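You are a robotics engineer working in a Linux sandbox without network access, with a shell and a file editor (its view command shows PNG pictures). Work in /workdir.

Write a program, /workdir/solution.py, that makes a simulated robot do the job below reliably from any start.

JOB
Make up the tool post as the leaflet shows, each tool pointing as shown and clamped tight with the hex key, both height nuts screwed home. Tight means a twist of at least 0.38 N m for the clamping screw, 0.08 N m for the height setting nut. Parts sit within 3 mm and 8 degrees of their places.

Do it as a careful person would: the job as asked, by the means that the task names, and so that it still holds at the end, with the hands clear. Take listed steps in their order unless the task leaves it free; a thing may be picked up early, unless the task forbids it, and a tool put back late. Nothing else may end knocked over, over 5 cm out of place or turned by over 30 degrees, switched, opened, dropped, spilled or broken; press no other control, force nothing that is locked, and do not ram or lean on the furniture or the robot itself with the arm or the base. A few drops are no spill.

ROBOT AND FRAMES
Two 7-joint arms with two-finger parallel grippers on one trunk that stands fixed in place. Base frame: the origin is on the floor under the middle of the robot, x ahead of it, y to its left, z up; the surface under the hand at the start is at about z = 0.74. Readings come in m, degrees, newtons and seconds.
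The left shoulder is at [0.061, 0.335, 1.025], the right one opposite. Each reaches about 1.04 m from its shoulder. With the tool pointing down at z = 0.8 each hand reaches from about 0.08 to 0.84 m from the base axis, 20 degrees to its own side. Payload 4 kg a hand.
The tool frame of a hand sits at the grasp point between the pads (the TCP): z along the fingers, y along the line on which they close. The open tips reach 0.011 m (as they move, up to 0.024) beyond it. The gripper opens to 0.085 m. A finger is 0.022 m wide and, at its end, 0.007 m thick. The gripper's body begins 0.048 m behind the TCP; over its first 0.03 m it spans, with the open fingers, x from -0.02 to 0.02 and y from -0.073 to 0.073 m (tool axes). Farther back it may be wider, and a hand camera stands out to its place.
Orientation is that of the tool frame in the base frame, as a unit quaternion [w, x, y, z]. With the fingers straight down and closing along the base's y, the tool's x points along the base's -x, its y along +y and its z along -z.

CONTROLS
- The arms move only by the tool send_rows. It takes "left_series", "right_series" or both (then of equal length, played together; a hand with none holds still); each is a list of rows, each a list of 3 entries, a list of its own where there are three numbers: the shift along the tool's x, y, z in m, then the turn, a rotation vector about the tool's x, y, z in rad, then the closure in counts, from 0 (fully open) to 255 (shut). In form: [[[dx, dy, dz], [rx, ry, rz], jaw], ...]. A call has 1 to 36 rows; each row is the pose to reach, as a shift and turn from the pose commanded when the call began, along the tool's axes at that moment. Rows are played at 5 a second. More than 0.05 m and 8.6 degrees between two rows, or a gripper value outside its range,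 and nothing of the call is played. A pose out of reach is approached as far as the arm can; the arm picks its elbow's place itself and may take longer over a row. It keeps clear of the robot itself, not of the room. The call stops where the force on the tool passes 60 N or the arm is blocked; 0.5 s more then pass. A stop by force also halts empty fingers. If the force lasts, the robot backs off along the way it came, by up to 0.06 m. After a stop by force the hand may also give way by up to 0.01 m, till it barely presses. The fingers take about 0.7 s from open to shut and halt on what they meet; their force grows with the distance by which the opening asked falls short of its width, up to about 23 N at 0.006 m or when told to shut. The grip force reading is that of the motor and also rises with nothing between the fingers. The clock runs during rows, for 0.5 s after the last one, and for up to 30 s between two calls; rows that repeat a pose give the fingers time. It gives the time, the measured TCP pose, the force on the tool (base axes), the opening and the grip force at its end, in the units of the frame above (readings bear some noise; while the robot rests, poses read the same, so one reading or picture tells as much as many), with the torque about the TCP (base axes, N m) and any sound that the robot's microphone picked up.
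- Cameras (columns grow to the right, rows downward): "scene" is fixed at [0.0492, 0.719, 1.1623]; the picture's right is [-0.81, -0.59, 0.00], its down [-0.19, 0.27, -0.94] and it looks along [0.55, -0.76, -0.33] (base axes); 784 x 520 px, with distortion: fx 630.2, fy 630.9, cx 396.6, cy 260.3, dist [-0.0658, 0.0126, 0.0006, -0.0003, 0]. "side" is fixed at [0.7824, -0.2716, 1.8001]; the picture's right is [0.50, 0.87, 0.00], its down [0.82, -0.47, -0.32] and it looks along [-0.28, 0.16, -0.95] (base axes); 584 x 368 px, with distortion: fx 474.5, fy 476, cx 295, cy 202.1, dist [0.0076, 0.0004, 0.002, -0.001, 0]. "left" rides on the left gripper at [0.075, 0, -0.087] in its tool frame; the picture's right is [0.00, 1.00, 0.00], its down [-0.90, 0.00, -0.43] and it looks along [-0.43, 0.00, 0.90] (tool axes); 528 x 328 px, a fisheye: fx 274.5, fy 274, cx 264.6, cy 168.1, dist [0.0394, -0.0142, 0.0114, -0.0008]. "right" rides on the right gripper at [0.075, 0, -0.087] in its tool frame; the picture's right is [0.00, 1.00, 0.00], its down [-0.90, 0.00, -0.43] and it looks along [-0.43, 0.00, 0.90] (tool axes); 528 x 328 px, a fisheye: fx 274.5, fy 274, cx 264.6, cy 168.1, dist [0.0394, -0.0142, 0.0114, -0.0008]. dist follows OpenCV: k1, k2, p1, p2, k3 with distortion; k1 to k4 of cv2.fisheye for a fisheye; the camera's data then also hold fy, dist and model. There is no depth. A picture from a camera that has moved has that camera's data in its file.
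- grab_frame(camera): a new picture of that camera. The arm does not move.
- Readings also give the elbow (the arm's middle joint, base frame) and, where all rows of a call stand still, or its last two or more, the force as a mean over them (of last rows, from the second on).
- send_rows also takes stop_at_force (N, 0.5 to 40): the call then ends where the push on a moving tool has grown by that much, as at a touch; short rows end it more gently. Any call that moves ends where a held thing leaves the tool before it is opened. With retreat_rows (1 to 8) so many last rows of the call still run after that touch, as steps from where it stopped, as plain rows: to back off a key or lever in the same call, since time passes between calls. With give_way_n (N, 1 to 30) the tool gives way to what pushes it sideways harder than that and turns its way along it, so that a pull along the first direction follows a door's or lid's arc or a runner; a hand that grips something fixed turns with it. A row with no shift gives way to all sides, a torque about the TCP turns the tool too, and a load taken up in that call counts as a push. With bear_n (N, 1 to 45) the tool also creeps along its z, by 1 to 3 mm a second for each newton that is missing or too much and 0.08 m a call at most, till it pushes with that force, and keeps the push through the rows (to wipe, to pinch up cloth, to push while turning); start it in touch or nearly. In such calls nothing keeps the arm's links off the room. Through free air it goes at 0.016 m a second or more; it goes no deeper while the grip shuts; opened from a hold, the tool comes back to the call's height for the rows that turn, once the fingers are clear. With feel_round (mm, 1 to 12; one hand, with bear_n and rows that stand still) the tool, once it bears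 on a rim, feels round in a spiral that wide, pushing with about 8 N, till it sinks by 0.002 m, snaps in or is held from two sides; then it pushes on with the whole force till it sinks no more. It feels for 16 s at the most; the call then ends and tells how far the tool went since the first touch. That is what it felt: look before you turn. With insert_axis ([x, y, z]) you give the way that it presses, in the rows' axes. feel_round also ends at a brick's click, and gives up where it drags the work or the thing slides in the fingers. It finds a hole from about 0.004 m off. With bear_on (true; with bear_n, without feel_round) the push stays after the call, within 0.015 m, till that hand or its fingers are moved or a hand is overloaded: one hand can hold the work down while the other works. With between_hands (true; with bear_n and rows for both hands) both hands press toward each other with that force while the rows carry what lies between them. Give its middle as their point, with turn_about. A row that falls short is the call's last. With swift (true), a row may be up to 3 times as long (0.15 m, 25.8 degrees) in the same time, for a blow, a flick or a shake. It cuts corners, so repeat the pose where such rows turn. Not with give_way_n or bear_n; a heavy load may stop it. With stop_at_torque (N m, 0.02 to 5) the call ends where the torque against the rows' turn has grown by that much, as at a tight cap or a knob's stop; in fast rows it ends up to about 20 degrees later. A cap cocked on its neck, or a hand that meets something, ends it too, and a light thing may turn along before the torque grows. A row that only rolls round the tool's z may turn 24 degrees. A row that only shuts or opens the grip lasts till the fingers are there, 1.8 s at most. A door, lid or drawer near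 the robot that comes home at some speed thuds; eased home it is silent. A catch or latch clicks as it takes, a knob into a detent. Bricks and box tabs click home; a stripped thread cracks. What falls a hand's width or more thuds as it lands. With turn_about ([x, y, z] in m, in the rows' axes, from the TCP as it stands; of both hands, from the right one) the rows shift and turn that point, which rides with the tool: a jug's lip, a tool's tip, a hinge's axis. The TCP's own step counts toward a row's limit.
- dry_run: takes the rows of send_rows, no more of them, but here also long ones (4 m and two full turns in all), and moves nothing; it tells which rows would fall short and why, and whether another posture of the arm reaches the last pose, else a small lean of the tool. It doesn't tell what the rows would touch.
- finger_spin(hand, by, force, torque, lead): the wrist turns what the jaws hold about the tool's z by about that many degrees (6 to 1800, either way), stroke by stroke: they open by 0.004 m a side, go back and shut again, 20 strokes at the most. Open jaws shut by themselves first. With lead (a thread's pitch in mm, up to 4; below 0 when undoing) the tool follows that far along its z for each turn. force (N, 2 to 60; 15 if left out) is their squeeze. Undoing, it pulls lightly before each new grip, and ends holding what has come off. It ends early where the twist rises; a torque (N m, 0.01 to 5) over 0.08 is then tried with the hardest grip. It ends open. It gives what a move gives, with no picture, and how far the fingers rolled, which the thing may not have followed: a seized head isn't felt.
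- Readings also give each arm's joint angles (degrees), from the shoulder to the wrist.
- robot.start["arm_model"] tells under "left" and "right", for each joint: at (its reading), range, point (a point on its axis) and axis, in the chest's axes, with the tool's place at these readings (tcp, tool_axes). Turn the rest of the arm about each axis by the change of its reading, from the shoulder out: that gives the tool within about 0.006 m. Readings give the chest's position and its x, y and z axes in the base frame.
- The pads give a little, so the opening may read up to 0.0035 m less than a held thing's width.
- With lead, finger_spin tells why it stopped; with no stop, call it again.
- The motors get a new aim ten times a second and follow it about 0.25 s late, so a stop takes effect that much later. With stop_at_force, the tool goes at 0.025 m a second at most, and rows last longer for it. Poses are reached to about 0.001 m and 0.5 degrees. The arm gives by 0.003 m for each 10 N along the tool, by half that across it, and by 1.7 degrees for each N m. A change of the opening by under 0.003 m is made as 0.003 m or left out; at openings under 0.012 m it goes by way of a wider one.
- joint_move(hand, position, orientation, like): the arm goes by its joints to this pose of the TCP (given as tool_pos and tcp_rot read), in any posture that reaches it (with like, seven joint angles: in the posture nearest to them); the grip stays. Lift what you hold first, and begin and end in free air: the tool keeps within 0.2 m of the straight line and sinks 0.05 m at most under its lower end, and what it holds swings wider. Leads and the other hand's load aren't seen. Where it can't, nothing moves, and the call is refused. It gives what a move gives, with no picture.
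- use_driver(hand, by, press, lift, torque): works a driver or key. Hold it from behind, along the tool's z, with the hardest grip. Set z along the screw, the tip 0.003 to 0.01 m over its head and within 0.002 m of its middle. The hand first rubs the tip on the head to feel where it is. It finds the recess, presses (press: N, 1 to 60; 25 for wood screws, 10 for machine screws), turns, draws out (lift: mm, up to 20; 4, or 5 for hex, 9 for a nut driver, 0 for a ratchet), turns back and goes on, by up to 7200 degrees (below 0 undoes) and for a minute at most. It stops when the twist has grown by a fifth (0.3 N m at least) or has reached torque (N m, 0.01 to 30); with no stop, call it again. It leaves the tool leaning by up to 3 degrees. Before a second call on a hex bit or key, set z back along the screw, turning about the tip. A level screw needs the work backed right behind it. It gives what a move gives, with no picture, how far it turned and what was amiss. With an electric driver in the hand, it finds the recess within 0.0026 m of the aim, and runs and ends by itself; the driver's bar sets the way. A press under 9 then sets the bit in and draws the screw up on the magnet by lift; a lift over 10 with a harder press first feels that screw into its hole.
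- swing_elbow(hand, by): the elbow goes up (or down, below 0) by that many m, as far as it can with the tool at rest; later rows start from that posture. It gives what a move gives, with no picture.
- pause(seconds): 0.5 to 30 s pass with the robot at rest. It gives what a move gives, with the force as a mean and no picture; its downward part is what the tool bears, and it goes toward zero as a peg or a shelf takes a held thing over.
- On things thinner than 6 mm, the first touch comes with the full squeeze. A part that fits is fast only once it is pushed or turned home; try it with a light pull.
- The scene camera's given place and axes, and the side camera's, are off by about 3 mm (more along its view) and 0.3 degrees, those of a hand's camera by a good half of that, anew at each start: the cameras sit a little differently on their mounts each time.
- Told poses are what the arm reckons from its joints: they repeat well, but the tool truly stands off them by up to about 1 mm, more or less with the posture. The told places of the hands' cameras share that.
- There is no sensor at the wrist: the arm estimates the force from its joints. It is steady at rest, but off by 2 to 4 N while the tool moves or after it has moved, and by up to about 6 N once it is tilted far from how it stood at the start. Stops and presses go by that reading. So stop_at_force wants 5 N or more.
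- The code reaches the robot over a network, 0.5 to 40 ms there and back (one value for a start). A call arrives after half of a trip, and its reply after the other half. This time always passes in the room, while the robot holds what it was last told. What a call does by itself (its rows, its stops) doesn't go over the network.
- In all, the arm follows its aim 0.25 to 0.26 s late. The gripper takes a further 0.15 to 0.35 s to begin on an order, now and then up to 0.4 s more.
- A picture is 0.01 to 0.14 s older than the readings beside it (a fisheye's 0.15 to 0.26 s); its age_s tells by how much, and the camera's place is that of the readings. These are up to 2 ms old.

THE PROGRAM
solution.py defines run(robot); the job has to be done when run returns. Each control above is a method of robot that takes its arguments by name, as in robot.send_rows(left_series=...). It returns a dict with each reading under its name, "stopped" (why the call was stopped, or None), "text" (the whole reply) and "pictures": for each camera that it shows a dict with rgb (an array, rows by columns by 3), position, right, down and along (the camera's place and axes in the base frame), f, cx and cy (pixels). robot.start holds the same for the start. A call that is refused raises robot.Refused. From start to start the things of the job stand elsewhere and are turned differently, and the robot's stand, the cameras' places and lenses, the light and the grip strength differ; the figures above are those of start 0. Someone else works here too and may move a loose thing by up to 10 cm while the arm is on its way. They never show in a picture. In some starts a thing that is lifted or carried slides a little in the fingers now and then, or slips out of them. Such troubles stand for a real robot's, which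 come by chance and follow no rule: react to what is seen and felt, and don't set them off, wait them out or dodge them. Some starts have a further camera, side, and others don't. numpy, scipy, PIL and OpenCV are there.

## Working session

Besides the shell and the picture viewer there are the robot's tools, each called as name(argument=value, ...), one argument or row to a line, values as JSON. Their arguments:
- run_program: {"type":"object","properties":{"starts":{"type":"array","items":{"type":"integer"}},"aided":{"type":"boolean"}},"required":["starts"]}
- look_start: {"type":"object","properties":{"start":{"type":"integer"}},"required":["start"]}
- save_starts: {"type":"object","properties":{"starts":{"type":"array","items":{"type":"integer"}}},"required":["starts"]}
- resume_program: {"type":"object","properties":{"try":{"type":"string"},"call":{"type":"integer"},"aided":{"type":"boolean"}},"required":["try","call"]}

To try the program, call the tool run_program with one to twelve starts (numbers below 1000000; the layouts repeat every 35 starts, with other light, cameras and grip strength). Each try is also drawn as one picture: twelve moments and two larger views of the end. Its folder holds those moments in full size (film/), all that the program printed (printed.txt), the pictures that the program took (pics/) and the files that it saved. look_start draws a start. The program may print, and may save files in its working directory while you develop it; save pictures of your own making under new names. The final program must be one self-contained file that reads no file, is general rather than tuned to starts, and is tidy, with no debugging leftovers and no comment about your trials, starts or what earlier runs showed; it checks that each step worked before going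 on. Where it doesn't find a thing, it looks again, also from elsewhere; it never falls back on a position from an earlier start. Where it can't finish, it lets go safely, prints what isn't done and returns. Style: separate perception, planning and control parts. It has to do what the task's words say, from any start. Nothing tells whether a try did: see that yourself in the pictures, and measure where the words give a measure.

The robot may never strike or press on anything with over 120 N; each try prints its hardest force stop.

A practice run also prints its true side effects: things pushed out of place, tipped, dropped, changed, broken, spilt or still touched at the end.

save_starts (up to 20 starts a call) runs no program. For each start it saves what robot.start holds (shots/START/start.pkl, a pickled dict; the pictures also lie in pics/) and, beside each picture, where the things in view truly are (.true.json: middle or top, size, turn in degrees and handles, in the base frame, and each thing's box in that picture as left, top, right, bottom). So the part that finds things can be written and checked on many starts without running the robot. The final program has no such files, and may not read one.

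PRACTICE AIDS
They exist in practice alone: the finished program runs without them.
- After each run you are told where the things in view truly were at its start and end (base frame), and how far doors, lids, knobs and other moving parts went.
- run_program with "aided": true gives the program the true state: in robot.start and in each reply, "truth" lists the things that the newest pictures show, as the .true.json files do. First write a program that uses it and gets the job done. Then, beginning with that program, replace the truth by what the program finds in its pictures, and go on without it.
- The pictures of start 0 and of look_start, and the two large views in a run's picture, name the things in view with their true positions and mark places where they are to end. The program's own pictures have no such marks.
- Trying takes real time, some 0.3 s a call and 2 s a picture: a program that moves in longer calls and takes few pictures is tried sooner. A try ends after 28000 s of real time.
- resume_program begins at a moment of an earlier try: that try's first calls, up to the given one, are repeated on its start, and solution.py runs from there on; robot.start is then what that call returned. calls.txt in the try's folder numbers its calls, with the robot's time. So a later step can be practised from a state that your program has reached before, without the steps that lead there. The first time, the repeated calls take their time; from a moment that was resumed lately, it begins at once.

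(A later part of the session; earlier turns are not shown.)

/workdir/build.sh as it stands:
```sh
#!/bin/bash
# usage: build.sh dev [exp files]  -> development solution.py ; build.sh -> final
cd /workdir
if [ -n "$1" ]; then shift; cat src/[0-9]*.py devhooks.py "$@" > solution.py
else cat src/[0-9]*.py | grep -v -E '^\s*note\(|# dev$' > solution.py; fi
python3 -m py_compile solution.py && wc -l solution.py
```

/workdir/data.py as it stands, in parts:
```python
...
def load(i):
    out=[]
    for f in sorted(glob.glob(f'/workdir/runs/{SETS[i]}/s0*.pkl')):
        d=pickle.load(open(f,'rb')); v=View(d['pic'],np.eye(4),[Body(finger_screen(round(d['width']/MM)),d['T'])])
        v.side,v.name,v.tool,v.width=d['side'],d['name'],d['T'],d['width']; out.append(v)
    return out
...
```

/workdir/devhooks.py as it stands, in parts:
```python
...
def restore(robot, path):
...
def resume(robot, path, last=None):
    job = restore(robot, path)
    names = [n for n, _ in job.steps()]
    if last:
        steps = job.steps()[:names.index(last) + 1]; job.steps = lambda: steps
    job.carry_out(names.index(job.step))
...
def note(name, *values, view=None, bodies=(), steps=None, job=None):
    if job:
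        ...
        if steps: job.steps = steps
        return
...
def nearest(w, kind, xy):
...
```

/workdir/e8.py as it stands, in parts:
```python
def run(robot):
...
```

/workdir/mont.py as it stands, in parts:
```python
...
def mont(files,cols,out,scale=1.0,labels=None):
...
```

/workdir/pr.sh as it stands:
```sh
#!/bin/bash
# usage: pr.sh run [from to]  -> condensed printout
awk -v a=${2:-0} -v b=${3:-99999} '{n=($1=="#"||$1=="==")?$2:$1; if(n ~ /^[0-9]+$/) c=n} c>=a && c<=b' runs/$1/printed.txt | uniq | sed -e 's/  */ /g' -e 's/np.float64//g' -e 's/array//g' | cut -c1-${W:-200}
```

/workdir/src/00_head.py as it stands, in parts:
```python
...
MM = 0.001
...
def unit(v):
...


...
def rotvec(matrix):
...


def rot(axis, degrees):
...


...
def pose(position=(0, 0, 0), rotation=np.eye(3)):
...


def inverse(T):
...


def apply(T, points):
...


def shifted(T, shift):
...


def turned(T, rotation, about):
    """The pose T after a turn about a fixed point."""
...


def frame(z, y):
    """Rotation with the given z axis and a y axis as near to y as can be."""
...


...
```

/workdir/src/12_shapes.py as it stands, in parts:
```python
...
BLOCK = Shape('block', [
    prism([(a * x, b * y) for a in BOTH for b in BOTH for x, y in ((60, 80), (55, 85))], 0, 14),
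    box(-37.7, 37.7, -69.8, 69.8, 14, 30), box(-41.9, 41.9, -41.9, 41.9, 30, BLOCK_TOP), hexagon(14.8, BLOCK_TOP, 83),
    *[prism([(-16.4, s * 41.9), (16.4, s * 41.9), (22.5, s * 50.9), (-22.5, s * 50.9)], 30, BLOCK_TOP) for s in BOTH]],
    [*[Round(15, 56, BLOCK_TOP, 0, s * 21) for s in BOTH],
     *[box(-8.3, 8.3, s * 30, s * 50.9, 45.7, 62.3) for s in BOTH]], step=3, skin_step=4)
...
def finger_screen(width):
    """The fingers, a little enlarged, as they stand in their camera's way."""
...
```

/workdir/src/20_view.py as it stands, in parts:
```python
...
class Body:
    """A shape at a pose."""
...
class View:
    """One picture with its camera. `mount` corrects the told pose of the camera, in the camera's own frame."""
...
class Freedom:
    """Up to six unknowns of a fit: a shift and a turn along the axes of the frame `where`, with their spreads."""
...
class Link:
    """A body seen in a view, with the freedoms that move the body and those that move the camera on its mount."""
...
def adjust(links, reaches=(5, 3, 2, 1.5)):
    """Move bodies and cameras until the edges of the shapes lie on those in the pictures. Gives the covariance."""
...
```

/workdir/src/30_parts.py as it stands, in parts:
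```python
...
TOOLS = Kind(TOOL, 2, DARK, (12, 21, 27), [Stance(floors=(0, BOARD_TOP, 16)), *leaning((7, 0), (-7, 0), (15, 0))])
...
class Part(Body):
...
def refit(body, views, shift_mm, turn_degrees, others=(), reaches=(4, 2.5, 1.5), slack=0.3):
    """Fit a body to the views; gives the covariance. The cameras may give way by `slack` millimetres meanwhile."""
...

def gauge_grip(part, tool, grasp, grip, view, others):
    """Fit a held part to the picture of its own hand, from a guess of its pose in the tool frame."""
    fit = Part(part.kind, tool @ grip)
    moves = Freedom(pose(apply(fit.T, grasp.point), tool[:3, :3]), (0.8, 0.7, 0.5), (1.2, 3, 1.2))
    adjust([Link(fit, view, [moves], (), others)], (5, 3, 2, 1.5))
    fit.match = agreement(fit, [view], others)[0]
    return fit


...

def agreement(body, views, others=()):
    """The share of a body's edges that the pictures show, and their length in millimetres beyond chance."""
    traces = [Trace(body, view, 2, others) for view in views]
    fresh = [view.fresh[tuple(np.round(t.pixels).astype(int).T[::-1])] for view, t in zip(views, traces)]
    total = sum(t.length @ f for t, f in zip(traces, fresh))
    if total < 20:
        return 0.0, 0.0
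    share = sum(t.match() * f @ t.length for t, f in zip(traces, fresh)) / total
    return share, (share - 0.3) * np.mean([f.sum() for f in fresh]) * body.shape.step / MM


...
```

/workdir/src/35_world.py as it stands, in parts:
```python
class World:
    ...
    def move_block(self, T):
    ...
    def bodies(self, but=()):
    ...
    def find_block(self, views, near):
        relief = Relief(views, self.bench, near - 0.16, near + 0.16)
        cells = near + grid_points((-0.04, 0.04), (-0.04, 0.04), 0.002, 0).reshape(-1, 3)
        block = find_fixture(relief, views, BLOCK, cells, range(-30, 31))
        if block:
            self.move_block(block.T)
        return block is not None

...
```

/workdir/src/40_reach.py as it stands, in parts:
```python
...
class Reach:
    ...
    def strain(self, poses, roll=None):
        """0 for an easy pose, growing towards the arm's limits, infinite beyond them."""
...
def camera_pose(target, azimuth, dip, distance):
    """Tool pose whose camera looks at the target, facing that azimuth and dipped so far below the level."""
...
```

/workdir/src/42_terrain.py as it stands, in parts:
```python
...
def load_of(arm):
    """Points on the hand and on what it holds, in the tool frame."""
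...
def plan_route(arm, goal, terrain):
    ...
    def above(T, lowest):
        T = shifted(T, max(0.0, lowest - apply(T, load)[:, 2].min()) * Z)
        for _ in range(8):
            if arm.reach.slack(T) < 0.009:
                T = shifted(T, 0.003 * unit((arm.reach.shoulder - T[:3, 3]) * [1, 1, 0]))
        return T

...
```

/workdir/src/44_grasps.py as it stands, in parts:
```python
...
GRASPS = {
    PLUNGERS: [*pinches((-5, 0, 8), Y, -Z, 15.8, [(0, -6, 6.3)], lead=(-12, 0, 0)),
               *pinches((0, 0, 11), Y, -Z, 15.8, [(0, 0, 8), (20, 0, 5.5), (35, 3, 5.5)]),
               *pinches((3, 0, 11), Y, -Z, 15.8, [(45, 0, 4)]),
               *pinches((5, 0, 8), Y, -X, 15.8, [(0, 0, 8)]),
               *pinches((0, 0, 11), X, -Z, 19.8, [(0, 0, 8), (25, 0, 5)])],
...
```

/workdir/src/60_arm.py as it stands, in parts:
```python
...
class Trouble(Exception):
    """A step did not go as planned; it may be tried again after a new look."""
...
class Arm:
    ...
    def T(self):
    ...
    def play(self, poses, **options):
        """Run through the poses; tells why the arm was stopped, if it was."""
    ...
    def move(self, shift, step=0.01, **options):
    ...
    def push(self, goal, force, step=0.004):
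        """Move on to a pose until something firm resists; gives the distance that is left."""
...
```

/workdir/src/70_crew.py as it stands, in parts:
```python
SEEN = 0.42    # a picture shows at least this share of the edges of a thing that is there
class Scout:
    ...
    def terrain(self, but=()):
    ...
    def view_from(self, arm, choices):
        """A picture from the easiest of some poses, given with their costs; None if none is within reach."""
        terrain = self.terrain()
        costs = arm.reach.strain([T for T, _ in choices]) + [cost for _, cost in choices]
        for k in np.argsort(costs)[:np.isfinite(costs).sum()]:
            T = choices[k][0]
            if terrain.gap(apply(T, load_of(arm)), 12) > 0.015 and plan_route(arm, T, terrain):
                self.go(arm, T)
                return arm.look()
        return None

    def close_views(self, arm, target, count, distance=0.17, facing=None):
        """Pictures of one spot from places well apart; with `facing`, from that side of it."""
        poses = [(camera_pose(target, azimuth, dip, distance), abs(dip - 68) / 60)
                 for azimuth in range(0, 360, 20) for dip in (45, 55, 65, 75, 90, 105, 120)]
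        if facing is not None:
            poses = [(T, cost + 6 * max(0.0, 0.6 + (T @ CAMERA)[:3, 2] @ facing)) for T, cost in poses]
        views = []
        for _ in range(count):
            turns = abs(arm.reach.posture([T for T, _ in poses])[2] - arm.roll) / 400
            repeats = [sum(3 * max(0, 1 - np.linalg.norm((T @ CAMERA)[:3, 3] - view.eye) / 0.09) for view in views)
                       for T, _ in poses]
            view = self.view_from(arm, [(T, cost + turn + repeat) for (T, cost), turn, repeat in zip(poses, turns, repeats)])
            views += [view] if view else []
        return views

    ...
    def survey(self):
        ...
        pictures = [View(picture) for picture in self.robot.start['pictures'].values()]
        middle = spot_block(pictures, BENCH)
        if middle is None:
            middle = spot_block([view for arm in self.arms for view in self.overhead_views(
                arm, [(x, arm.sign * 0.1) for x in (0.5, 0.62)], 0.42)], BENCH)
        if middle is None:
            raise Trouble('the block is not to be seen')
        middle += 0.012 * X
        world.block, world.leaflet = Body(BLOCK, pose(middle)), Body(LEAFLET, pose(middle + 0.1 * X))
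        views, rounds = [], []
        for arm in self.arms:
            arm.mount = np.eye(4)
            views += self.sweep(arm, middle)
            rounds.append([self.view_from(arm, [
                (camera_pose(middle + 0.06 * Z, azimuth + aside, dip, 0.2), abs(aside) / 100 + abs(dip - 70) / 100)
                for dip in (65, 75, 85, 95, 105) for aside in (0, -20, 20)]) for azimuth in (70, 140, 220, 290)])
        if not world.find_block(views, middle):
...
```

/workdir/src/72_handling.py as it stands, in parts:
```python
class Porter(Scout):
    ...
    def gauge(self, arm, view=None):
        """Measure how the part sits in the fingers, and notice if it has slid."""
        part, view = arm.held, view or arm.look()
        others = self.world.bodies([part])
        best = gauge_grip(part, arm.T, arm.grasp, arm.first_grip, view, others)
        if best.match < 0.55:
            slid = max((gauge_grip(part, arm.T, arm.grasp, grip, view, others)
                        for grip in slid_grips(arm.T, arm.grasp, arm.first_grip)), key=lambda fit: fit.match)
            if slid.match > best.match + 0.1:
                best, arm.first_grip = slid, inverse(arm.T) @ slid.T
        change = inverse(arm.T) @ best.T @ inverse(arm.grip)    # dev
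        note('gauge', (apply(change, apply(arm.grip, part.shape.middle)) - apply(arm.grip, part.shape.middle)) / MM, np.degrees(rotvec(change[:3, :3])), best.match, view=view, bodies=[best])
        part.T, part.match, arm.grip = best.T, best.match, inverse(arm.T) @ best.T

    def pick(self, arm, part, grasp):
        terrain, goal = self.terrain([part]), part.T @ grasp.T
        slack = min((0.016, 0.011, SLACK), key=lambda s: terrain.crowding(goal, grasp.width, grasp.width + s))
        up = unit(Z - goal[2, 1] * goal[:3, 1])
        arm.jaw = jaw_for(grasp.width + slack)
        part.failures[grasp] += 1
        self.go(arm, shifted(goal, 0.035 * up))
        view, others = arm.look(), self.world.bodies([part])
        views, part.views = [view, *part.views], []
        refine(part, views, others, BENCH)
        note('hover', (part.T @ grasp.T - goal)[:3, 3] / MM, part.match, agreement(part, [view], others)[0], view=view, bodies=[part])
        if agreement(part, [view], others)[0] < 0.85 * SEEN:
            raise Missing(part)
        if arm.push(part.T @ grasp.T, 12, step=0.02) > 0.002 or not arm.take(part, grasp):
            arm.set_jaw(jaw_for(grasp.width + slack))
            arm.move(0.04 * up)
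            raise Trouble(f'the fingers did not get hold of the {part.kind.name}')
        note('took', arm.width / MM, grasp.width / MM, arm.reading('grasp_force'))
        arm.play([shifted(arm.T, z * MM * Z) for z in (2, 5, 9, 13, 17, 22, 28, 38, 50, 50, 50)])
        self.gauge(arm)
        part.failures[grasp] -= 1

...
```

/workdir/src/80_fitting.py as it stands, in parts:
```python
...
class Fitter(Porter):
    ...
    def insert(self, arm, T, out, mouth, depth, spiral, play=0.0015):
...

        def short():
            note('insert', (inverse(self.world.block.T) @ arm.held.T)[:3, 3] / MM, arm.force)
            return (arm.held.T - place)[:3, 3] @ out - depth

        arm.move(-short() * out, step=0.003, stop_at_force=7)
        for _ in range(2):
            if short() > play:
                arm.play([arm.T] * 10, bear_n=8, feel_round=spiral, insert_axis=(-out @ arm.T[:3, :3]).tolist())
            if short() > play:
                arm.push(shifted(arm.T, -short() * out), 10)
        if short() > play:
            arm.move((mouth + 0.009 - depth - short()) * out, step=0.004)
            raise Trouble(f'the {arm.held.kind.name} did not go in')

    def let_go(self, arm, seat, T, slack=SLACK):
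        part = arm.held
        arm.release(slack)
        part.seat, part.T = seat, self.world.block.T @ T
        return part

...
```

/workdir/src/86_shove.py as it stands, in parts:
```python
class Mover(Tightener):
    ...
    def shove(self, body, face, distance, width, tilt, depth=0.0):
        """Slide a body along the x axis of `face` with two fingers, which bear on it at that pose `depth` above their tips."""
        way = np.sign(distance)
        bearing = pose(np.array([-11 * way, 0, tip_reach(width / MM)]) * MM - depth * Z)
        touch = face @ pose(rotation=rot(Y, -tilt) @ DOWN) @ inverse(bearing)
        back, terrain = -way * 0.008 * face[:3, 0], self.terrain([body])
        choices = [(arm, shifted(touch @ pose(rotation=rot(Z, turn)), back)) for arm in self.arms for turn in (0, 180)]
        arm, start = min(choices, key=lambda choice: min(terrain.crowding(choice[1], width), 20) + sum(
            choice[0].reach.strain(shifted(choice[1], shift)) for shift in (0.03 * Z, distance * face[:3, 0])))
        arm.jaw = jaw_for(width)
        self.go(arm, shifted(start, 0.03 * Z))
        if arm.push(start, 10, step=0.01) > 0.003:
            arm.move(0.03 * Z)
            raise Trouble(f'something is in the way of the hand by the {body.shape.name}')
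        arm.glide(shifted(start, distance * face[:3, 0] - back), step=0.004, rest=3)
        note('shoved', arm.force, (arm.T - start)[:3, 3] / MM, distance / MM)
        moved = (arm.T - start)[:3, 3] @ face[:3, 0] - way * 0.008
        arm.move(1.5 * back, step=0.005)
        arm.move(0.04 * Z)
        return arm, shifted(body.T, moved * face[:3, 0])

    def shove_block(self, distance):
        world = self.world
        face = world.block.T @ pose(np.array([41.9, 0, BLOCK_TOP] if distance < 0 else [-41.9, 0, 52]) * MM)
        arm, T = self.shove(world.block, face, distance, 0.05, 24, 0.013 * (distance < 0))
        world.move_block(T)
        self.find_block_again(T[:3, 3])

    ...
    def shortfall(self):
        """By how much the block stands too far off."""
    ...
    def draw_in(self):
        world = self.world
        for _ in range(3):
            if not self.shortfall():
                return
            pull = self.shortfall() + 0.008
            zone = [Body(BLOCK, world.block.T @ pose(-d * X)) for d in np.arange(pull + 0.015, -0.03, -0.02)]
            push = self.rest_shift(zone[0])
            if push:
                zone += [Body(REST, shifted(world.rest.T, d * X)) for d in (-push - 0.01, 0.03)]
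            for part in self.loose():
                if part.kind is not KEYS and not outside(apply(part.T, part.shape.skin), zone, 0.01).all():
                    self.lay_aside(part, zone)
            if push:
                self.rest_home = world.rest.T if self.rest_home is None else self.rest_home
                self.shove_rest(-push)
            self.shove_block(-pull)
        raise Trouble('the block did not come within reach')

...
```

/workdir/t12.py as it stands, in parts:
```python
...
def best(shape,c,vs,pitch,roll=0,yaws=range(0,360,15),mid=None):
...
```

View /workdir/v/a.png

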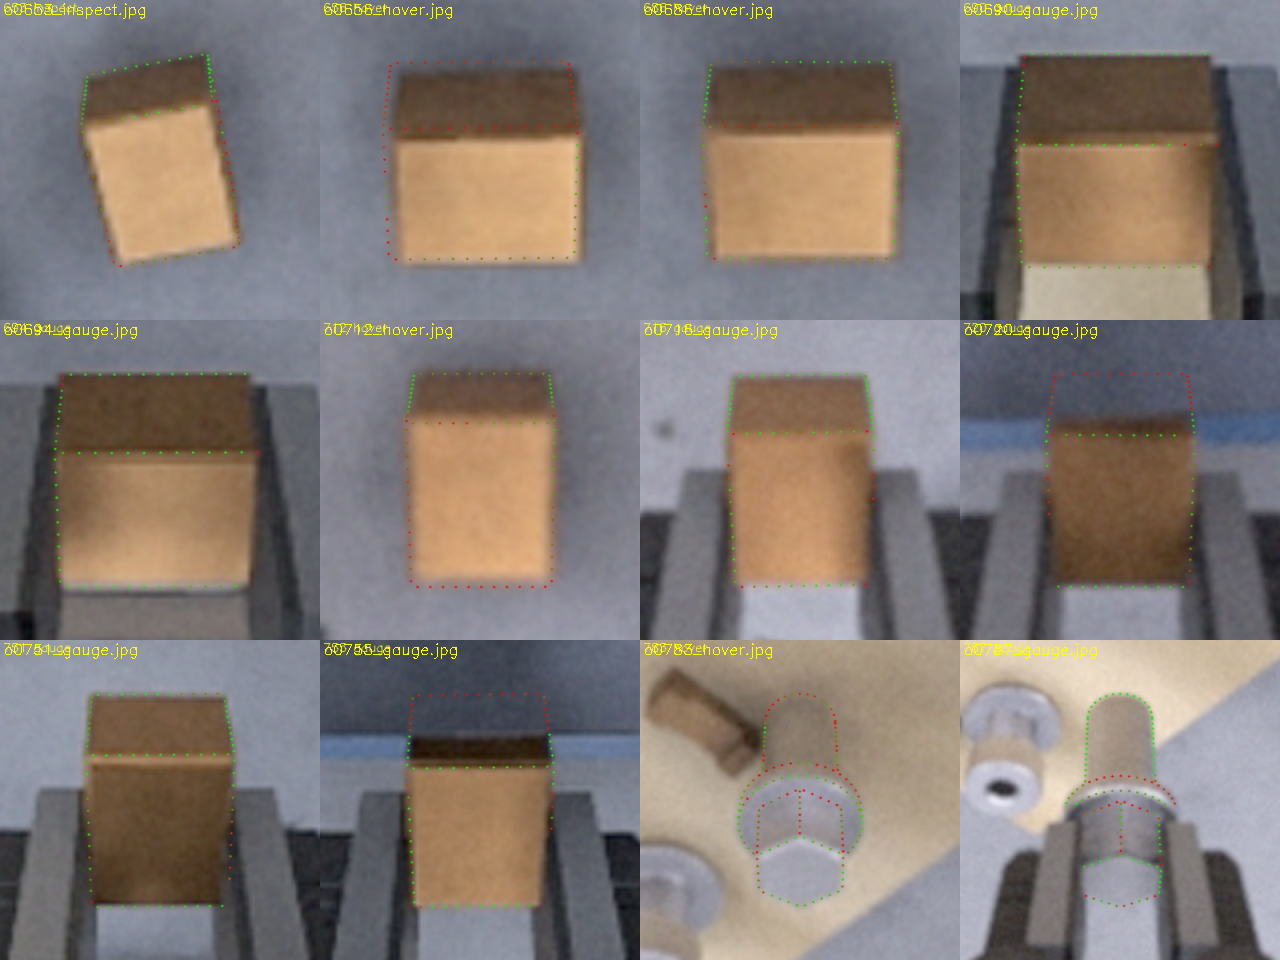

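```bash
cd /workdir; cat > ed.py <<'E'
def sub(path, old, new, count=1):
    path='/workdir/src/'+path; s=open(path).read(); assert old in s, (path, old); open(path,'w').write(s.replace(old,new,count))
def cut(path, a, b, new):
    path='/workdir/src/'+path; s=open(path).read(); i=s.index(a); j=s.index(b,i+1) if b else len(s); open(path,'w').write(s[:i]+new+s[j:])
E
python3 - <<'E'
exec(open('/workdir/ed.py').read())
sub('70_crew.py','''        poses = [(camera_pose(target, azimuth, dip, distance), abs(dip - 68) / 60)
                 for azimuth in range(0, 360, 20) for dip in (45, 55, 65, 75, 90, 105, 120)]
''','''        poses = [(camera_pose(target, azimuth, dip, distance + more), abs(dip - 68) / 60 + 25 * more)
                 for azimuth in range(0, 360, 20) for dip in (45, 55, 65, 75, 90, 105, 120) for more in (0, 0.025, 0.06)]
''')
sub('70_crew.py','''        terrain = self.terrain()
        costs = arm.reach.strain([T for T, _ in choices])''','''        terrain, load = self.terrain(), load_of(arm)
        costs = arm.reach.strain([T for T, _ in choices])''')
sub('70_crew.py',"apply(T, load_of(arm))","apply(T, load)")
sub('72_handling.py','''        note('hover', (part.T @ grasp.T - goal)[:3, 3] / MM, part.match, agreement(part, [view], others)[0], view=view, bodies=[part])
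        if agreement(part, [view], others)[0] < 0.85 * SEEN:
''','''        refit(part, [view], (0.6, 0.6, 0.1), (0.1, 0.1, 1), others, (4, 2.5, 1.5), slack=0.05)
        note('hover', (part.T @ grasp.T - goal)[:3, 3] / MM, part.match, view=view, bodies=[part])
        if part.match < 0.85 * SEEN:
''')
cut('30_parts.py','def gauge_grip(','def agreement(','''def gauge_grip(part, tool, grasp, grip, view, others, play=1.0):
    """Fit a held part to the picture of its own hand, from a guess of its pose in the tool frame."""
    fit = Part(part.kind, tool @ grip)
    moves = Freedom(pose(apply(fit.T, grasp.point), tool[:3, :3]), (0.4 * play, 0.7, 0.2 * play), (0.6, 0.6 * play, 0.8))
    adjust([Link(fit, view, [moves], (), others)], (5, 3, 2, 1.5))
    fit.match = agreement(fit, [view], others)[0]
    return fit


def slid_grips(tool, grasp, grip):
    """Guesses of a grip after the part has slid down between the pads, or swung about them."""
    down = unit(-tool[2, :3] * [1, 0, 1])
    return [shifted(turned(grip, rot(Y, turn), apply(grip, grasp.point)), drop * MM * down)
            for drop in (-3, 0, 3, 6, 9) for turn in (0, -8, 8, -18, 18)]


''')
sub('72_handling.py','''        if best.match < 0.55:
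            slid = max((gauge_grip(part, arm.T, arm.grasp, grip, view, others)
                        for grip in slid_grips(arm.T, arm.grasp, arm.first_grip)), key=lambda fit: fit.match)
            if slid.match > best.match + 0.1:
''','''        if best.match < 0.6:
            slid = max((gauge_grip(part, arm.T, arm.grasp, grip, view, others, play=4)
                        for grip in slid_grips(arm.T, arm.grasp, arm.first_grip)), key=lambda fit: fit.match)
            note('slid?', best.match, slid.match)
            if slid.match > best.match + 0.12:
''')
sub('86_shove.py',"0.05, 24, 0.013 * (distance < 0))","0.05, 22, 0.022 * (distance < 0))")
sub('86_shove.py',"step=0.004, rest=3)","step=0.004, rest=5)")
sub('86_shove.py',"arm.move(1.5 * back, step=0.005)","arm.move(2 * back + 0.004 * Z, step=0.005)")
sub('86_shove.py',"pull = self.shortfall() + 0.008","pull = max(self.shortfall() + 0.008, 0.02)")
sub('35_world.py','''        if block:
            self.move_block(block.T)
''','''        if block:
            self.move_block(shifted(block.T, (self.block.T - block.T)[2, 3] * Z))
''')
sub('70_crew.py',"Body(BLOCK, pose(middle))","Body(BLOCK, pose(middle))")
cut('80_fitting.py','        def short():','    def let_go(','''        def short():
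            return (arm.held.T - place)[:3, 3] @ out - depth

        arm.move(-short() * out, step=0.003, stop_at_force=7)
        note('insert', (inverse(self.world.block.T) @ arm.held.T)[:3, 3] / MM, short() / MM)
        for _ in range(2):
            if short() > play:
                arm.play([arm.T] * 10, bear_n=8, feel_round=spiral, insert_axis=(-out @ arm.T[:3, :3]).tolist())
                note('felt', (inverse(self.world.block.T) @ arm.held.T)[:3, 3] / MM, short() / MM)
            if short() > play:
                arm.push(shifted(arm.T, -short() * out), 10)
        if short() > play:
            arm.move((mouth + 0.009 - depth - short()) * out, step=0.004)
            raise Trouble(f'the {arm.held.kind.name} did not go in')

''')
E
cat > r.sh <<'E'
#!/bin/bash
# usage: r.sh run/cNNNN ['last step']
cd /workdir; printf 'def run(robot):\n    resume(robot, "%s", %s)\n' "$1" "$([ -n "$2" ] && echo "'$2'" || echo None)" > v/res.py; ./build.sh dev v/res.py
E
chmod +x r.sh; ./r.sh 030_start0/c0200
```

```text
2582 solution.py
```

resume_program(
  try="030_start0",
  call=200,
)

```text
start 0: the program ran to its end; ended at 1191 s after 586 calls; force stops 0; side effects: none; picture: runs/032_start0/film.png
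truly, at the start (base frame, m): locking plunger middle [0.632, -0.467, 0.748], turned -72.0 degrees; cam spindle middle [0.452, -0.312, 0.762], turned 132.0 degrees; spare tool holder middle [0.464, -0.202, 0.773], turned 150.0 degrees; spare turning tool middle [0.689, -0.305, 0.755], turned 101.0 degrees; locking plunger middle [0.728, 0.095, 0.748], turned -130.0 degrees; cam spindle middle [0.58, 0.175, 0.773], turned -90.0 degrees; spare tool holder middle [0.521, 0.354, 0.768], turned 85.0 degrees; spare turning tool middle [0.676, 0.309, 0.755], turned 155.0 degrees; clamping screw middle [0.582, -0.258, 0.765], turned -89.0 degrees; clamping screw middle [0.595, -0.309, 0.754], turned 133.0 degrees; height setting nut middle [0.485, -0.386, 0.755], turned 1.0 degrees; clamping screw middle [0.58, 0.23, 0.765], turned -90.0 degrees; clamping screw middle [0.612, 0.281, 0.754], turned -158.0 degrees; height setting nut middle [0.645, 0.1, 0.755], turned 53.0 degrees; large hex key middle [0.482, -0.057, 0.759], turned -95.0 degrees; second holder board middle [0.605, 0.225, 0.759], turned -90.0 degrees
truly, at the end (base frame, m): locking plunger middle [0.655, -0.061, 0.793], turned 90.0 degrees; cam spindle middle [0.655, -0.041, 0.81], turned 90.0 degrees; spare tool holder middle [0.656, -0.079, 0.798], turned -90.0 degrees; spare turning tool middle [0.654, -0.087, 0.786], turned -90.0 degrees; locking plunger middle [0.655, 0.021, 0.793], turned -90.0 degrees; cam spindle middle [0.655, 0.001, 0.81], turned 150.0 degrees; spare tool holder middle [0.656, 0.04, 0.798], turned 90.0 degrees; spare turning tool middle [0.632, 0.079, 0.748], turned 96.0 degrees; clamping screw middle [0.582, -0.258, 0.765], turned -89.0 degrees; clamping screw middle [0.595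, -0.309, 0.754], turned 133.0 degrees; height setting nut middle [0.485, -0.386, 0.755], turned 1.0 degrees; clamping screw middle [0.58, 0.23, 0.765], turned -90.0 degrees; clamping screw middle [0.612, 0.281, 0.754], turned -158.0 degrees; height setting nut middle [0.645, 0.101, 0.755], turned 53.0 degrees; first holder board middle [0.607, -0.253, 0.759], turned -89.0 degrees
examine [-0.24 -0.29  0.01] 0.57 
== 565 fit the right tool 0 t 898.0 wall 536 cpu 42
   565 plan tool 3.18 pick r g1 tilt1 | place r g1 tilt0
   574 inspect tool [-0.52  0.57 -0.03] 0.69 
   574 plan tool 3.13 pick r g1 tilt0 | place r g1 tilt0
   578 hover [0.12 0.08 0.07] 0.71 
   580 took 12.0 11.8 22.3 
   582 gauge [-0.23  0.25  0.12] [-0.03  0.19  0.3 ] 0.65 
   582 plan tool 3.12 place r g1 tilt0
   586 block [-0.07  0.42  0.  ] 0.72 
   586 gauge [-0.25  0.22 -0.09] [-0.04  0.03  0.  ] 0.66 
   589 slot 0 0.0 [-23.03 -67.5   40.52] 12.0 [1.  0.2 0.5] 
  # 595 949.8 send_rows ['stopped in row 2 (right hand): force'] [1.1 0.3 3.1]
  # 596 950.9 send_rows ['stopped in row 1 (right hand): force'] [ 0.  -0.1  3.8]
  # 597 952.5 send_rows ['stopped in row 5 (right hand): force'] [-0.1  0.7  3.4]
  # 598 954.0 send_rows ['stopped in row 4 (right hand): force'] [0.7 0.3 3.6]
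  # 599 955.1 send_rows ['stopped in row 2 (right hand): force'] [ 0.6 -0.4  4. ]
   605 block [ 0.01 -0.32  0.  ] 0.71 
   605 examine [-2.58  1.89  0.01] 0.18 
fit the right tool: a tool is not where it should be
== 605 fit the right tool 1 t 965.7 wall 582 cpu 46
   625 found [] {'tool': 1} 
   679 found [('tool', array([632. ,  78. , 747.8]), np.float64(0.6))] {} 
   679 plan tool inf 
fit the right tool: there is no way to take hold of the tool
== 679 fit the right tool 2 t 1058.8 wall 658 cpu 63
   679 plan tool inf 
fit the right tool: there is no way to take hold of the tool
== 679 fit the right tool 3 t 1058.8 wall 658 cpu 64
   732 found [] {} 
   732 plan tool inf 
fit the right tool: there is no way to take hold of the tool
== 732 fit the right tool 4 t 1125.8 wall 707 cpu 70
   732 plan tool inf 
fit the right tool: there is no way to take hold of the tool
== 732 fit the right tool 5 t 1125.8 wall 707 cpu 71
   732 plan tool inf 
fit the right tool: there is no way to take hold of the tool
== 732 fit the right tool 6 t 1125.8 wall 707 cpu 71
   784 found [] {} 
   784 plan tool inf 
fit the right tool: there is no way to take hold of the tool
== 784 take the left hand away 0 t 1186.6 wall 757 cpu 78
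== 784 take the right hand away 0 t 1186.6 wall 757 cpu 78
Not done: fit the right tool, fit the far left screw, fit the near left screw, fit the far right screw, fit the near right screw, tighten the far left screw, tighten the near left screw, tighten the far right screw, tighten the near right screw, put the key back, fit the left nut, fit the right nut, put the block back
```

```bash
cd /workdir; ./pr.sh 032_start0 200 605
```

```text
== 200 fit the left spindle 0 t 320.2 wall 138 cpu 1
 200 plan spindle 0.11 pick l g3 tilt19 | place l g3 tilt20
 210 inspect spindle [ 0.2 -0.03 -0.29] 0.62 
 210 plan spindle 0.1 pick r g2 tilt19 | place r g2 tilt20
 216 hover [-0.61 -0.06 -0.03] 0.71 
 218 took 14.0 13.9 22.8 
 220 gauge [-0.69 0.52 -0.07] [0.25 0.3 0.14] 0.61 
 220 plan spindle 0.01 place r g2 tilt20
 224 block [-0.4 -0.22 0. ] 0.78 
 224 slid? 0.56 0.62 
 224 gauge [ 0.48 -0.49 0.05] [-0.66 -0.07 0.05] 0.56 
 226 insert [-0.2 21.1 49.53] -0.47 
 231 block [-0.02 0.03 -0. ] 0.78 
 231 examine [-0.25 0.69 -0.15] 0.76 
== 231 fit the right spindle 0 t 374.0 wall 175 cpu 6
 231 plan spindle 0.11 pick r g3 tilt19 | place r g3 tilt19
 238 inspect spindle [-0.27 0.15 -0.16] 0.61 
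 238 plan spindle 0.11 pick r g3 tilt19 | place r g3 tilt19
 242 hover [-0.21 0.05 -0. ] 0.65 
 244 took 14.0 13.9 22.4 
 246 gauge [-0.33 -0.09 -0.08] [-0.17 0.23 -0.26] 0.73 
 246 plan spindle 0.01 place r g3 tilt19
 250 block [-0.19 0.25 0. ] 0.73 
 250 gauge [ 0.04 0.33 -0.01] [0. 0.48 0.3 ] 0.66 
 252 insert [ -0.19 -20.88 49.65] -0.35 
 257 block [ 0.48 -0.07 -0. ] 0.67 
 257 examine [-0.41 0.44 -0.11] 0.68 
== 257 fit the left holder 0 t 411.1 wall 201 cpu 10
 257 plan holder 0.07 pick l g1 tilt0 | place l g1 tilt0
 266 inspect holder [-0.62 -0.49 0.51] 0.73 
 266 plan holder 0.07 pick l g1 tilt0 | place l g1 tilt0
 270 hover [-0.21 0.3 -0.09] 0.61 
 272 took 7.5 7.3 23.2 
 274 gauge [ 0.52 -0.47 -0.16] [ 0.07 -0.29 -0.05] 0.69 
 274 plan holder 0.02 place l g1 tilt0
 278 block [-0.32 0.25 0. ] 0.7 
 278 slid? 0.58 0.61 
 278 gauge [0.03 0.45 0.18] [0.28 1.4 0.86] 0.58 
 280 insert [ 0.14 60.44 35.74] -0.56 
 287 height 0.96 [-2.9 0.5 8.6] 
== 288 fit the right holder 0 t 457.2 wall 234 cpu 15
 288 plan holder 0.33 pick l g2 tilt15 | place l g2 tilt18
 296 inspect holder [-0.32 0.34 -0.4 ] 0.65 
 296 plan holder 0.37 pick l g2 tilt15 | place l g2 tilt18
 300 hover [ 0.59 0.78 -0.87] 0.59 
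 302 took 7.5 7.3 22.8 
 304 slid? 0.57 0.61 
 304 gauge [ 0.85 -0.16 0.22] [ 0.34 0.41 -0.08] 0.57 
 304 plan holder 0.01 place l g2 tilt18
 308 block [ 0.27 0.27 -0. ] 0.73 
 308 gauge [-0.41 0.05 -0.13] [-0.05 -0.53 -0.18] 0.69 
 310 insert [ 0.38 -59.9 36.76] 0.46 
 319 height 0.68 [-1.4 -2.2 7.8] 
== 320 fit the left tool 0 t 511.8 wall 269 cpu 18
 320 plan tool 3.36 pick l g7 tilt1 | place l g7 tilt0
 330 inspect tool [-0.76 -0.51 0.58] 0.75 
 330 plan tool 3.33 pick l g7 tilt0 | place l g7 tilt0
 334 hover [ 0.31 0.12 -0.01] 0.8 
 336 took 12.0 11.8 22.6 
 338 gauge [ 0.27 0.28 -0.34] [0. 0.44 0.21] 0.87 
 338 plan tool 2.51 place l g7 tilt0
 342 block [-0.14 -1.15 0. ] 0.6 
 342 slid? 0.55 0.73 
 342 gauge [ 0.5 -0.94 7.78] [-0.04 -1.48 -0.22] 0.73 
 # 344 546.5 send_rows ['stopped in row 3 (left hand): force'] [ 2.6 1.3 -3.6]
 # 345 547.8 send_rows ['stopped in row 3 (left hand): force'] [ 1.7 2.2 -2.4]
 345 slot 0 False [-14.12 88.43 39.91] 12.0 [ 1.7 2.2 -2.4] 
 # 351 555.6 send_rows ['stopped in row 6 (left hand): force'] [ 0.4 0.3 -1.7]
 # 352 556.8 send_rows ['stopped in row 3 (left hand): force'] [-0.3 0.7 -1.6]
 358 block [0.2 1.05 0. ] 0.72 
 358 examine [2.18 2.36 0.01] 0.69 
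 # 362 575.3 send_rows ['stopped in row 2 (left hand): force'] [ 1.7 0. -1. ]
 # 363 576.4 send_rows ['stopped in row 2 (left hand): force'] [ 2.1 -0.5 -1.4]
 # 364 577.5 send_rows ['stopped in row 3 (left hand): force'] [ 2.3 -0.8 -1.8]
 # 365 578.6 send_rows ['stopped in row 3 (left hand): force'] [ 3.2 -1. -1.6]
 370 block [-0.05 -0.01 0. ] 0.7 
 370 examine [2.14 2.34 0.01] 0.7 
 # 374 596.3 send_rows ['stopped in row 2 (left hand): force'] [ 0.5 -1. 0.2]
 # 375 597.3 send_rows ['stopped in row 2 (left hand): force'] [ 0.4 -0.4 0.1]
 # 376 598.5 send_rows ['stopped in row 3 (left hand): force'] [ 0.4 0. -0.8]
 # 377 599.6 send_rows ['stopped in row 3 (left hand): force'] [ 0.4 -0.4 -0.2]
 382 block [-0.08 0.11 0. ] 0.69 
 382 examine [0.31 2.27 0.01] 0.42 
fit the left tool: the tool does not lie in its place
== 382 fit the left tool 1 t 608.5 wall 334 cpu 24
 # 386 617.4 send_rows ['stopped in row 2 (left hand): force'] [-0.3 -0.2 1.4]
 # 387 618.4 send_rows ['stopped in row 2 (left hand): force'] [ 1.1 -0.4 0.5]
 # 388 619.6 send_rows ['stopped in row 3 (left hand): force'] [ 1.1 -0.5 0.2]
 # 389 620.7 send_rows ['stopped in row 3 (left hand): force'] [0.9 0.1 0.8]
 394 block [ 0.05 -0.1 0. ] 0.7 
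 394 examine [0.31 2.13 0.01] 0.47 
 # 398 638.3 send_rows ['stopped in row 2 (left hand): force'] [ 2.3 -1. -0.8]
 # 399 639.4 send_rows ['stopped in row 2 (left hand): force'] [ 2.7 -0.7 -0.2]
 # 400 640.5 send_rows ['stopped in row 3 (left hand): force'] [ 2.9 -0.6 0.1]
 # 401 641.6 send_rows ['stopped in row 3 (left hand): force'] [ 3.3 -0.4 -0.4]
 406 block [-0.03 0.06 0. ] 0.72 
 406 examine [1.68 2.52 0.02] 0.64 
 # 410 659.3 send_rows ['stopped in row 2 (left hand): force'] [ 0.4 -0.1 1.9]
 # 411 660.3 send_rows ['stopped in row 2 (left hand): force'] [0.6 0.2 1.9]
 # 412 661.4 send_rows ['stopped in row 3 (left hand): force'] [0.5 0.1 1.9]
 # 413 662.6 send_rows ['stopped in row 3 (left hand): force'] [ 0.8 -0.4 1.3]
 418 block [ 0.08 -0.15 0. ] 0.7 
 418 examine [1.96 2.24 0.01] 0.69 
fit the left tool: the tool does not lie in its place
== 418 fit the left tool 2 t 671.4 wall 374 cpu 26
 # 422 680.4 send_rows ['stopped in row 2 (left hand): force'] [ 1.3 -0.5 -0.2]
 # 423 681.5 send_rows ['stopped in row 2 (left hand): force'] [ 1.6 -1.2 -0.5]
 # 424 682.6 send_rows ['stopped in row 3 (left hand): force'] [ 2. -1.1 -0.9]
 # 425 683.7 send_rows ['stopped in row 3 (left hand): force'] [ 1.8 -1.4 -0.8]
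 430 block [-0.38 -0.28 0. ] 0.68 
 430 examine [1.83 2.44 0.02] 0.67 
 # 434 701.4 send_rows ['stopped in row 2 (left hand): force'] [ 1.7 -0.4 1.2]
 # 435 702.5 send_rows ['stopped in row 2 (left hand): force'] [ 2.1 -1. 0.2]
 # 436 703.6 send_rows ['stopped in row 3 (left hand): force'] [ 2.1 -1. 0. ]
 # 437 704.8 send_rows ['stopped in row 3 (left hand): force'] [ 2.1 -0.4 -0.5]
 442 block [0.34 0.28 0. ] 0.73 
 442 examine [1.83 2.51 0.02] 0.66 
 # 446 722.5 send_rows ['stopped in row 2 (left hand): force'] [1.2 0.5 2.5]
 # 447 723.5 send_rows ['stopped in row 2 (left hand): force'] [2. 0.6 0.5]
 # 448 724.6 send_rows ['stopped in row 3 (left hand): force'] [2.1 0.7 0.5]
 # 449 725.7 send_rows ['stopped in row 3 (left hand): force'] [2.5 1.1 1.2]
 454 block [-0.17 -0.07 0. ] 0.71 
 454 examine [1.71 2.4 0.02] 0.68 
fit the left tool: the tool does not lie in its place
== 454 fit the left tool 3 t 734.5 wall 416 cpu 28
 504 found [('screw', ([ 595.92, -309.09, 754.77]), (0.58))] {} 
 # 509 801.8 send_rows ['stopped in row 2 (left hand): force'] [ 2.2 -0.8 -0.2]
 # 510 802.8 send_rows ['stopped in row 2 (left hand): force'] [ 2.2 -1.6 -1.1]
 # 511 803.9 send_rows ['stopped in row 3 (left hand): force'] [ 2.3 -1.9 -2.7]
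 # 512 805.0 send_rows ['stopped in row 3 (left hand): force'] [ 1.8 -1.5 -2.2]
 517 block [0.45 0.02 0. ] 0.72 
 517 examine [1.96 2.44 0.01] 0.69 
 # 521 822.8 send_rows ['stopped in row 2 (left hand): force'] [ 0.2 -1.1 1.9]
 # 522 823.9 send_rows ['stopped in row 2 (left hand): force'] [ 1.4 -1.9 1.8]
 # 523 825.0 send_rows ['stopped in row 3 (left hand): force'] [ 1.7 -1.7 1.6]
 # 524 826.1 send_rows ['stopped in row 3 (left hand): force'] [ 1.9 -1.5 1.6]
 529 block [-0.4 0.03 0. ] 0.72 
 529 examine [ 2.35 -0.83 -0. ] 0.62 
 # 533 843.7 send_rows ['stopped in row 2 (left hand): force'] [0.1 0.3 1.1]
 # 534 844.8 send_rows ['stopped in row 2 (left hand): force'] [-0.1 0. -0.1]
 # 535 845.9 send_rows ['stopped in row 3 (left hand): force'] [ 0.4 -0.1 0.3]
 # 536 847.0 send_rows ['stopped in row 3 (left hand): force'] [ 0.5 -0.4 0.3]
 541 block [ 0. -0.04 0. ] 0.68 
 541 examine [1.85 2.27 0.01] 0.67 
fit the left tool: the tool does not lie in its place
== 541 fit the left tool 4 t 855.8 wall 507 cpu 41
 # 545 864.8 send_rows ['stopped in row 2 (left hand): force'] [ 0.1 -0.8 1.2]
 # 546 865.8 send_rows ['stopped in row 2 (left hand): force'] [ 0.8 -1.2 0.4]
 # 547 866.9 send_rows ['stopped in row 3 (left hand): force'] [ 1. -1.1 0. ]
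 # 548 868.0 send_rows ['stopped in row 3 (left hand): force'] [ 0.6 -1.2 0. ]
 553 block [-0.19 0.01 0. ] 0.7 
 553 examine [1.77 2.41 0.02] 0.6 
 # 557 885.8 send_rows ['stopped in row 2 (left hand): force'] [ 1. -0.4 2.8]
 # 558 886.9 send_rows ['stopped in row 2 (left hand): force'] [ 2.1 -0.2 1.8]
 # 559 888.0 send_rows ['stopped in row 3 (left hand): force'] [ 2.3 -0.4 1.3]
 # 560 889.1 send_rows ['stopped in row 3 (left hand): force'] [ 2.2 -0.3 1. ]
 565 block [ 0.28 -0.17 -0. ] 0.74 
 565 examine [-0.24 -0.29 0.01] 0.57 
== 565 fit the right tool 0 t 898.0 wall 536 cpu 42
 565 plan tool 3.18 pick r g1 tilt1 | place r g1 tilt0
 574 inspect tool [-0.52 0.57 -0.03] 0.69 
 574 plan tool 3.13 pick r g1 tilt0 | place r g1 tilt0
 578 hover [0.12 0.08 0.07] 0.71 
 580 took 12.0 11.8 22.3 
 582 gauge [-0.23 0.25 0.12] [-0.03 0.19 0.3 ] 0.65 
 582 plan tool 3.12 place r g1 tilt0
 586 block [-0.07 0.42 0. ] 0.72 
 586 gauge [-0.25 0.22 -0.09] [-0.04 0.03 0. ] 0.66 
 589 slot 0 0.0 [-23.03 -67.5 40.52] 12.0 [1. 0.2 0.5] 
 # 595 949.8 send_rows ['stopped in row 2 (right hand): force'] [1.1 0.3 3.1]
 # 596 950.9 send_rows ['stopped in row 1 (right hand): force'] [ 0. -0.1 3.8]
 # 597 952.5 send_rows ['stopped in row 5 (right hand): force'] [-0.1 0.7 3.4]
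 # 598 954.0 send_rows ['stopped in row 4 (right hand): force'] [0.7 0.3 3.6]
 # 599 955.1 send_rows ['stopped in row 2 (right hand): force'] [ 0.6 -0.4 4. ]
 605 block [ 0.01 -0.32 0. ] 0.71 
 605 examine [-2.58 1.89 0.01] 0.18 
fit the right tool: a tool is not where it should be
== 605 fit the right tool 1 t 965.7 wall 582 cpu 46
```

```bash
cd /workdir; grep -n -A8 ' 345 slot' runs/032_start0/printed.txt | cut -c1-200; python3 mont.py v/a.png 4 0.8 runs/032_start0/o0{338,342_gauge,342_block,358_ex,382_ex,565_ex,586_gauge,605_ex}*.jpg
```

```text
67:   345 slot 0 False [-14.12  88.43  39.91] 12.0 [ 1.7  2.2 -2.4] 
68-  # 351 555.6 send_rows ['stopped in row 6 (left hand): force'] [ 0.4  0.3 -1.7]
69-  # 352 556.8 send_rows ['stopped in row 3 (left hand): force'] [-0.3  0.7 -1.6]
70-   358 block [0.2  1.05 0.  ] 0.72 
71-   358 examine [2.18 2.36 0.01] 0.69 
72-  # 362 575.3 send_rows ['stopped in row 2 (left hand): force'] [ 1.7  0.  -1. ]
73-  # 363 576.4 send_rows ['stopped in row 2 (left hand): force'] [ 2.1 -0.5 -1.4]
74-  # 364 577.5 send_rows ['stopped in row 3 (left hand): force'] [ 2.3 -0.8 -1.8]
75-  # 365 578.6 send_rows ['stopped in row 3 (left hand): force'] [ 3.2 -1.  -1.6]
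```

View /workdir/v/a.png

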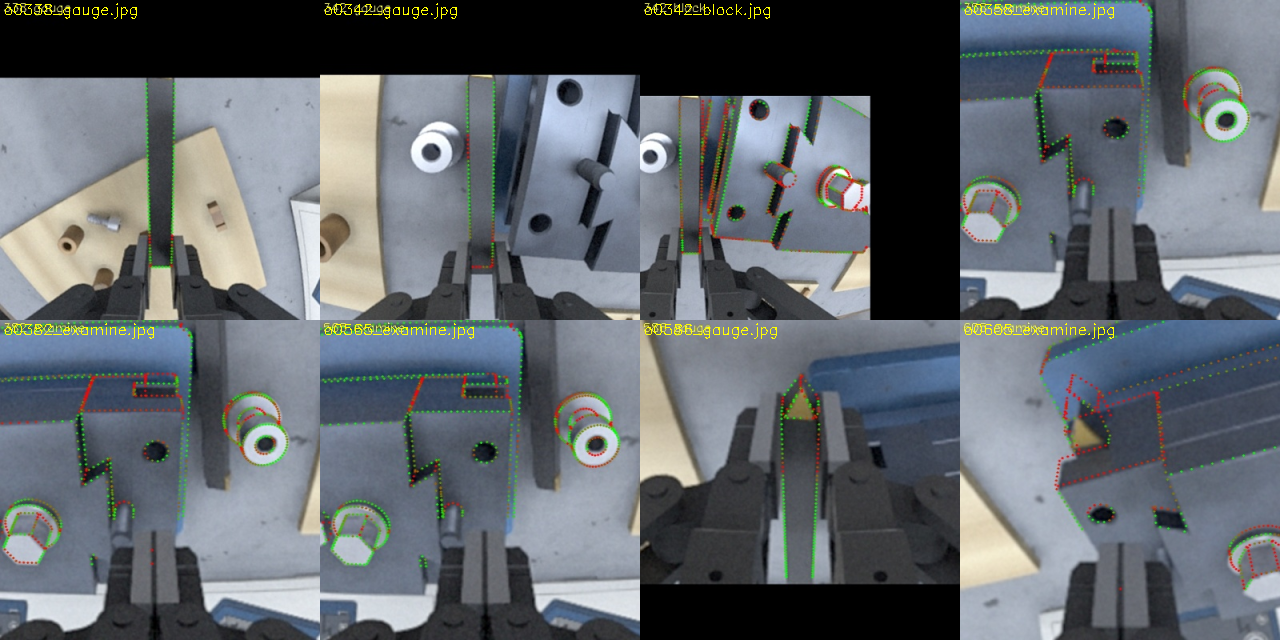

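```bash
cd /workdir; cat > t30.py <<'E'
exec(open('/workdir/dev.py').read())
exec(open('/workdir/devhooks.py').read())
def shot(run,n):
    d=pickle.load(open(f'/workdir/runs/{run}/s%04d.pkl'%n,'rb')); v=View(d['pic'],d['mount'],[Body(finger_screen(round(d['width']/MM)),d['T'])]); v.tool=d['T']; v.side=d['side']; return v
E
python3 - <<'E'
exec(open('/workdir/t30.py').read())
job=restore(None,'032_start0/c0320'); g=GRASPS[TOOLS][7]; part=nearest(job.world,TOOLS,(0.676,0.309))
ims=[]
for n in (338,342):
    v=shot('032_start0',n); grip=inverse(g.T)
    for gr in [grip]+slid_grips(v.tool,g,grip):
        f=gauge_grip(part,v.tool,g,gr,v,job.world.bodies([part]),4 if gr is not grip else 1)
        G=inverse(v.tool)@f.T
        if f.match>0.6 or gr is grip: print(n,(apply(G,g.point)-apply(grip,g.point))/MM,np.degrees(rotvec(G[:3,:3]@grip[:3,:3].T)),round(f.match,2))
    ims.append(v.rgb[:,:,::-1])
mont(ims,2,'v/a.png',1.3)
E
```

```text
338 [0.39 0.29 0.11] [0.01 0.07 0.01] 0.87
338 [ 1.58  0.26 -1.32] [ 0.01 -1.13  0.04] 0.84
338 [ 1.98  0.23 -1.85] [ 0.01 -1.91  0.07] 0.83
338 [ 1.2   0.29 -0.83] [ 0.   -0.38  0.01] 0.85
338 [ 0.79  0.29 -0.31] [-0.01  0.55  0.01] 0.86
338 [0.2  0.3  0.44] [-0.02  0.41  0.01] 0.87
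338 [0.53 0.3  0.03] [-0.01 -0.23  0.01] 0.86
338 [-0.12  0.31  0.89] [ 0.    1.08 -0.  ] 0.87
338 [-0.63  0.31  1.52] [-0.01  2.13 -0.01] 0.86
338 [-1.21  0.32  2.26] [-0.02  2.03 -0.02] 0.87
338 [-0.82  0.32  1.79] [-0.01  1.28 -0.01] 0.86
338 [-1.58  0.32  2.74] [-0.02  2.69 -0.01] 0.87
338 [-2.53  0.3   3.92] [-0.    4.14  0.  ] 0.75
338 [1.07 0.31 4.6 ] [ 0.01  4.1  -0.01] 0.83
338 [1.36 0.31 4.16] [ 0.    3.35 -0.01] 0.82
338 [0.77 0.32 5.05] [ 0.01  4.82 -0.01] 0.82
338 [0.45 0.32 5.62] [ 0.01  5.7  -0.01] 0.8
338 [2.14 0.35 7.07] [-0.01  6.29 -0.04] 0.79
338 [0.02 0.33 6.14] [-0.    4.98 -0.02] 0.8
338 [1.95 0.35 7.58] [ 0.03  7.12 -0.04] 0.78
338 [-1.75  0.38  8.28] [ 0.02  7.78 -0.07] 0.66
342 [ 0.61 -0.35  0.07] [-0.02  0.29  0.13] 0.57
342 [ 1.77 -0.51 -1.5 ] [-0.05 -8.61 -0.15] 0.73
342 [ 2.14 -0.83 -2.13] [ -0.04 -14.6    0.45] 0.69
342 [ 2.01 -0.89 -1.54] [-0.04  2.72  1.27] 0.6
342 [ 2.1  -0.86 -2.25] [ -0.07 -16.39   0.48] 0.69
342 [ 1.46 -0.94 -0.86] [-0.06  5.13  1.37] 0.61
342 [ 0.06 -0.57  0.85] [-0.05 -6.78 -0.1 ] 0.78
342 [ 0.48 -0.77  0.09] [ -0.07 -12.97   0.4 ] 0.69
342 [ 0.56 -0.85  0.36] [-0.08  3.69  1.2 ] 0.62
342 [ 0.88 -0.8  -0.52] [ -0.02 -14.39   0.44] 0.7
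342 [-1.32 -0.55  2.77] [-0.02 -4.84 -0.13] 0.69
342 [-1.57 -0.53  3.01] [-0.03 -3.9  -0.15] 0.68
342 [ 1.05 -0.28  6.38] [ 0.   -2.82 -0.32] 0.68
342 [0.86 0.1  6.76] [ 0.03 -9.18 -0.24] 0.64
342 [ 0.85 -0.44  6.72] [-0.   -1.31 -0.22] 0.73
342 [0.45 0.06 6.83] [  0.01 -10.67  -0.19] 0.62
342 [-0.91  0.01  9.51] [ 0.01 -6.43 -0.17] 0.65
342 [-0.62  0.02  9.04] [ 0.   -7.39 -0.18] 0.65
342 [-1.15  0.02  9.11] [ 0.   -8.86 -0.16] 0.62
```

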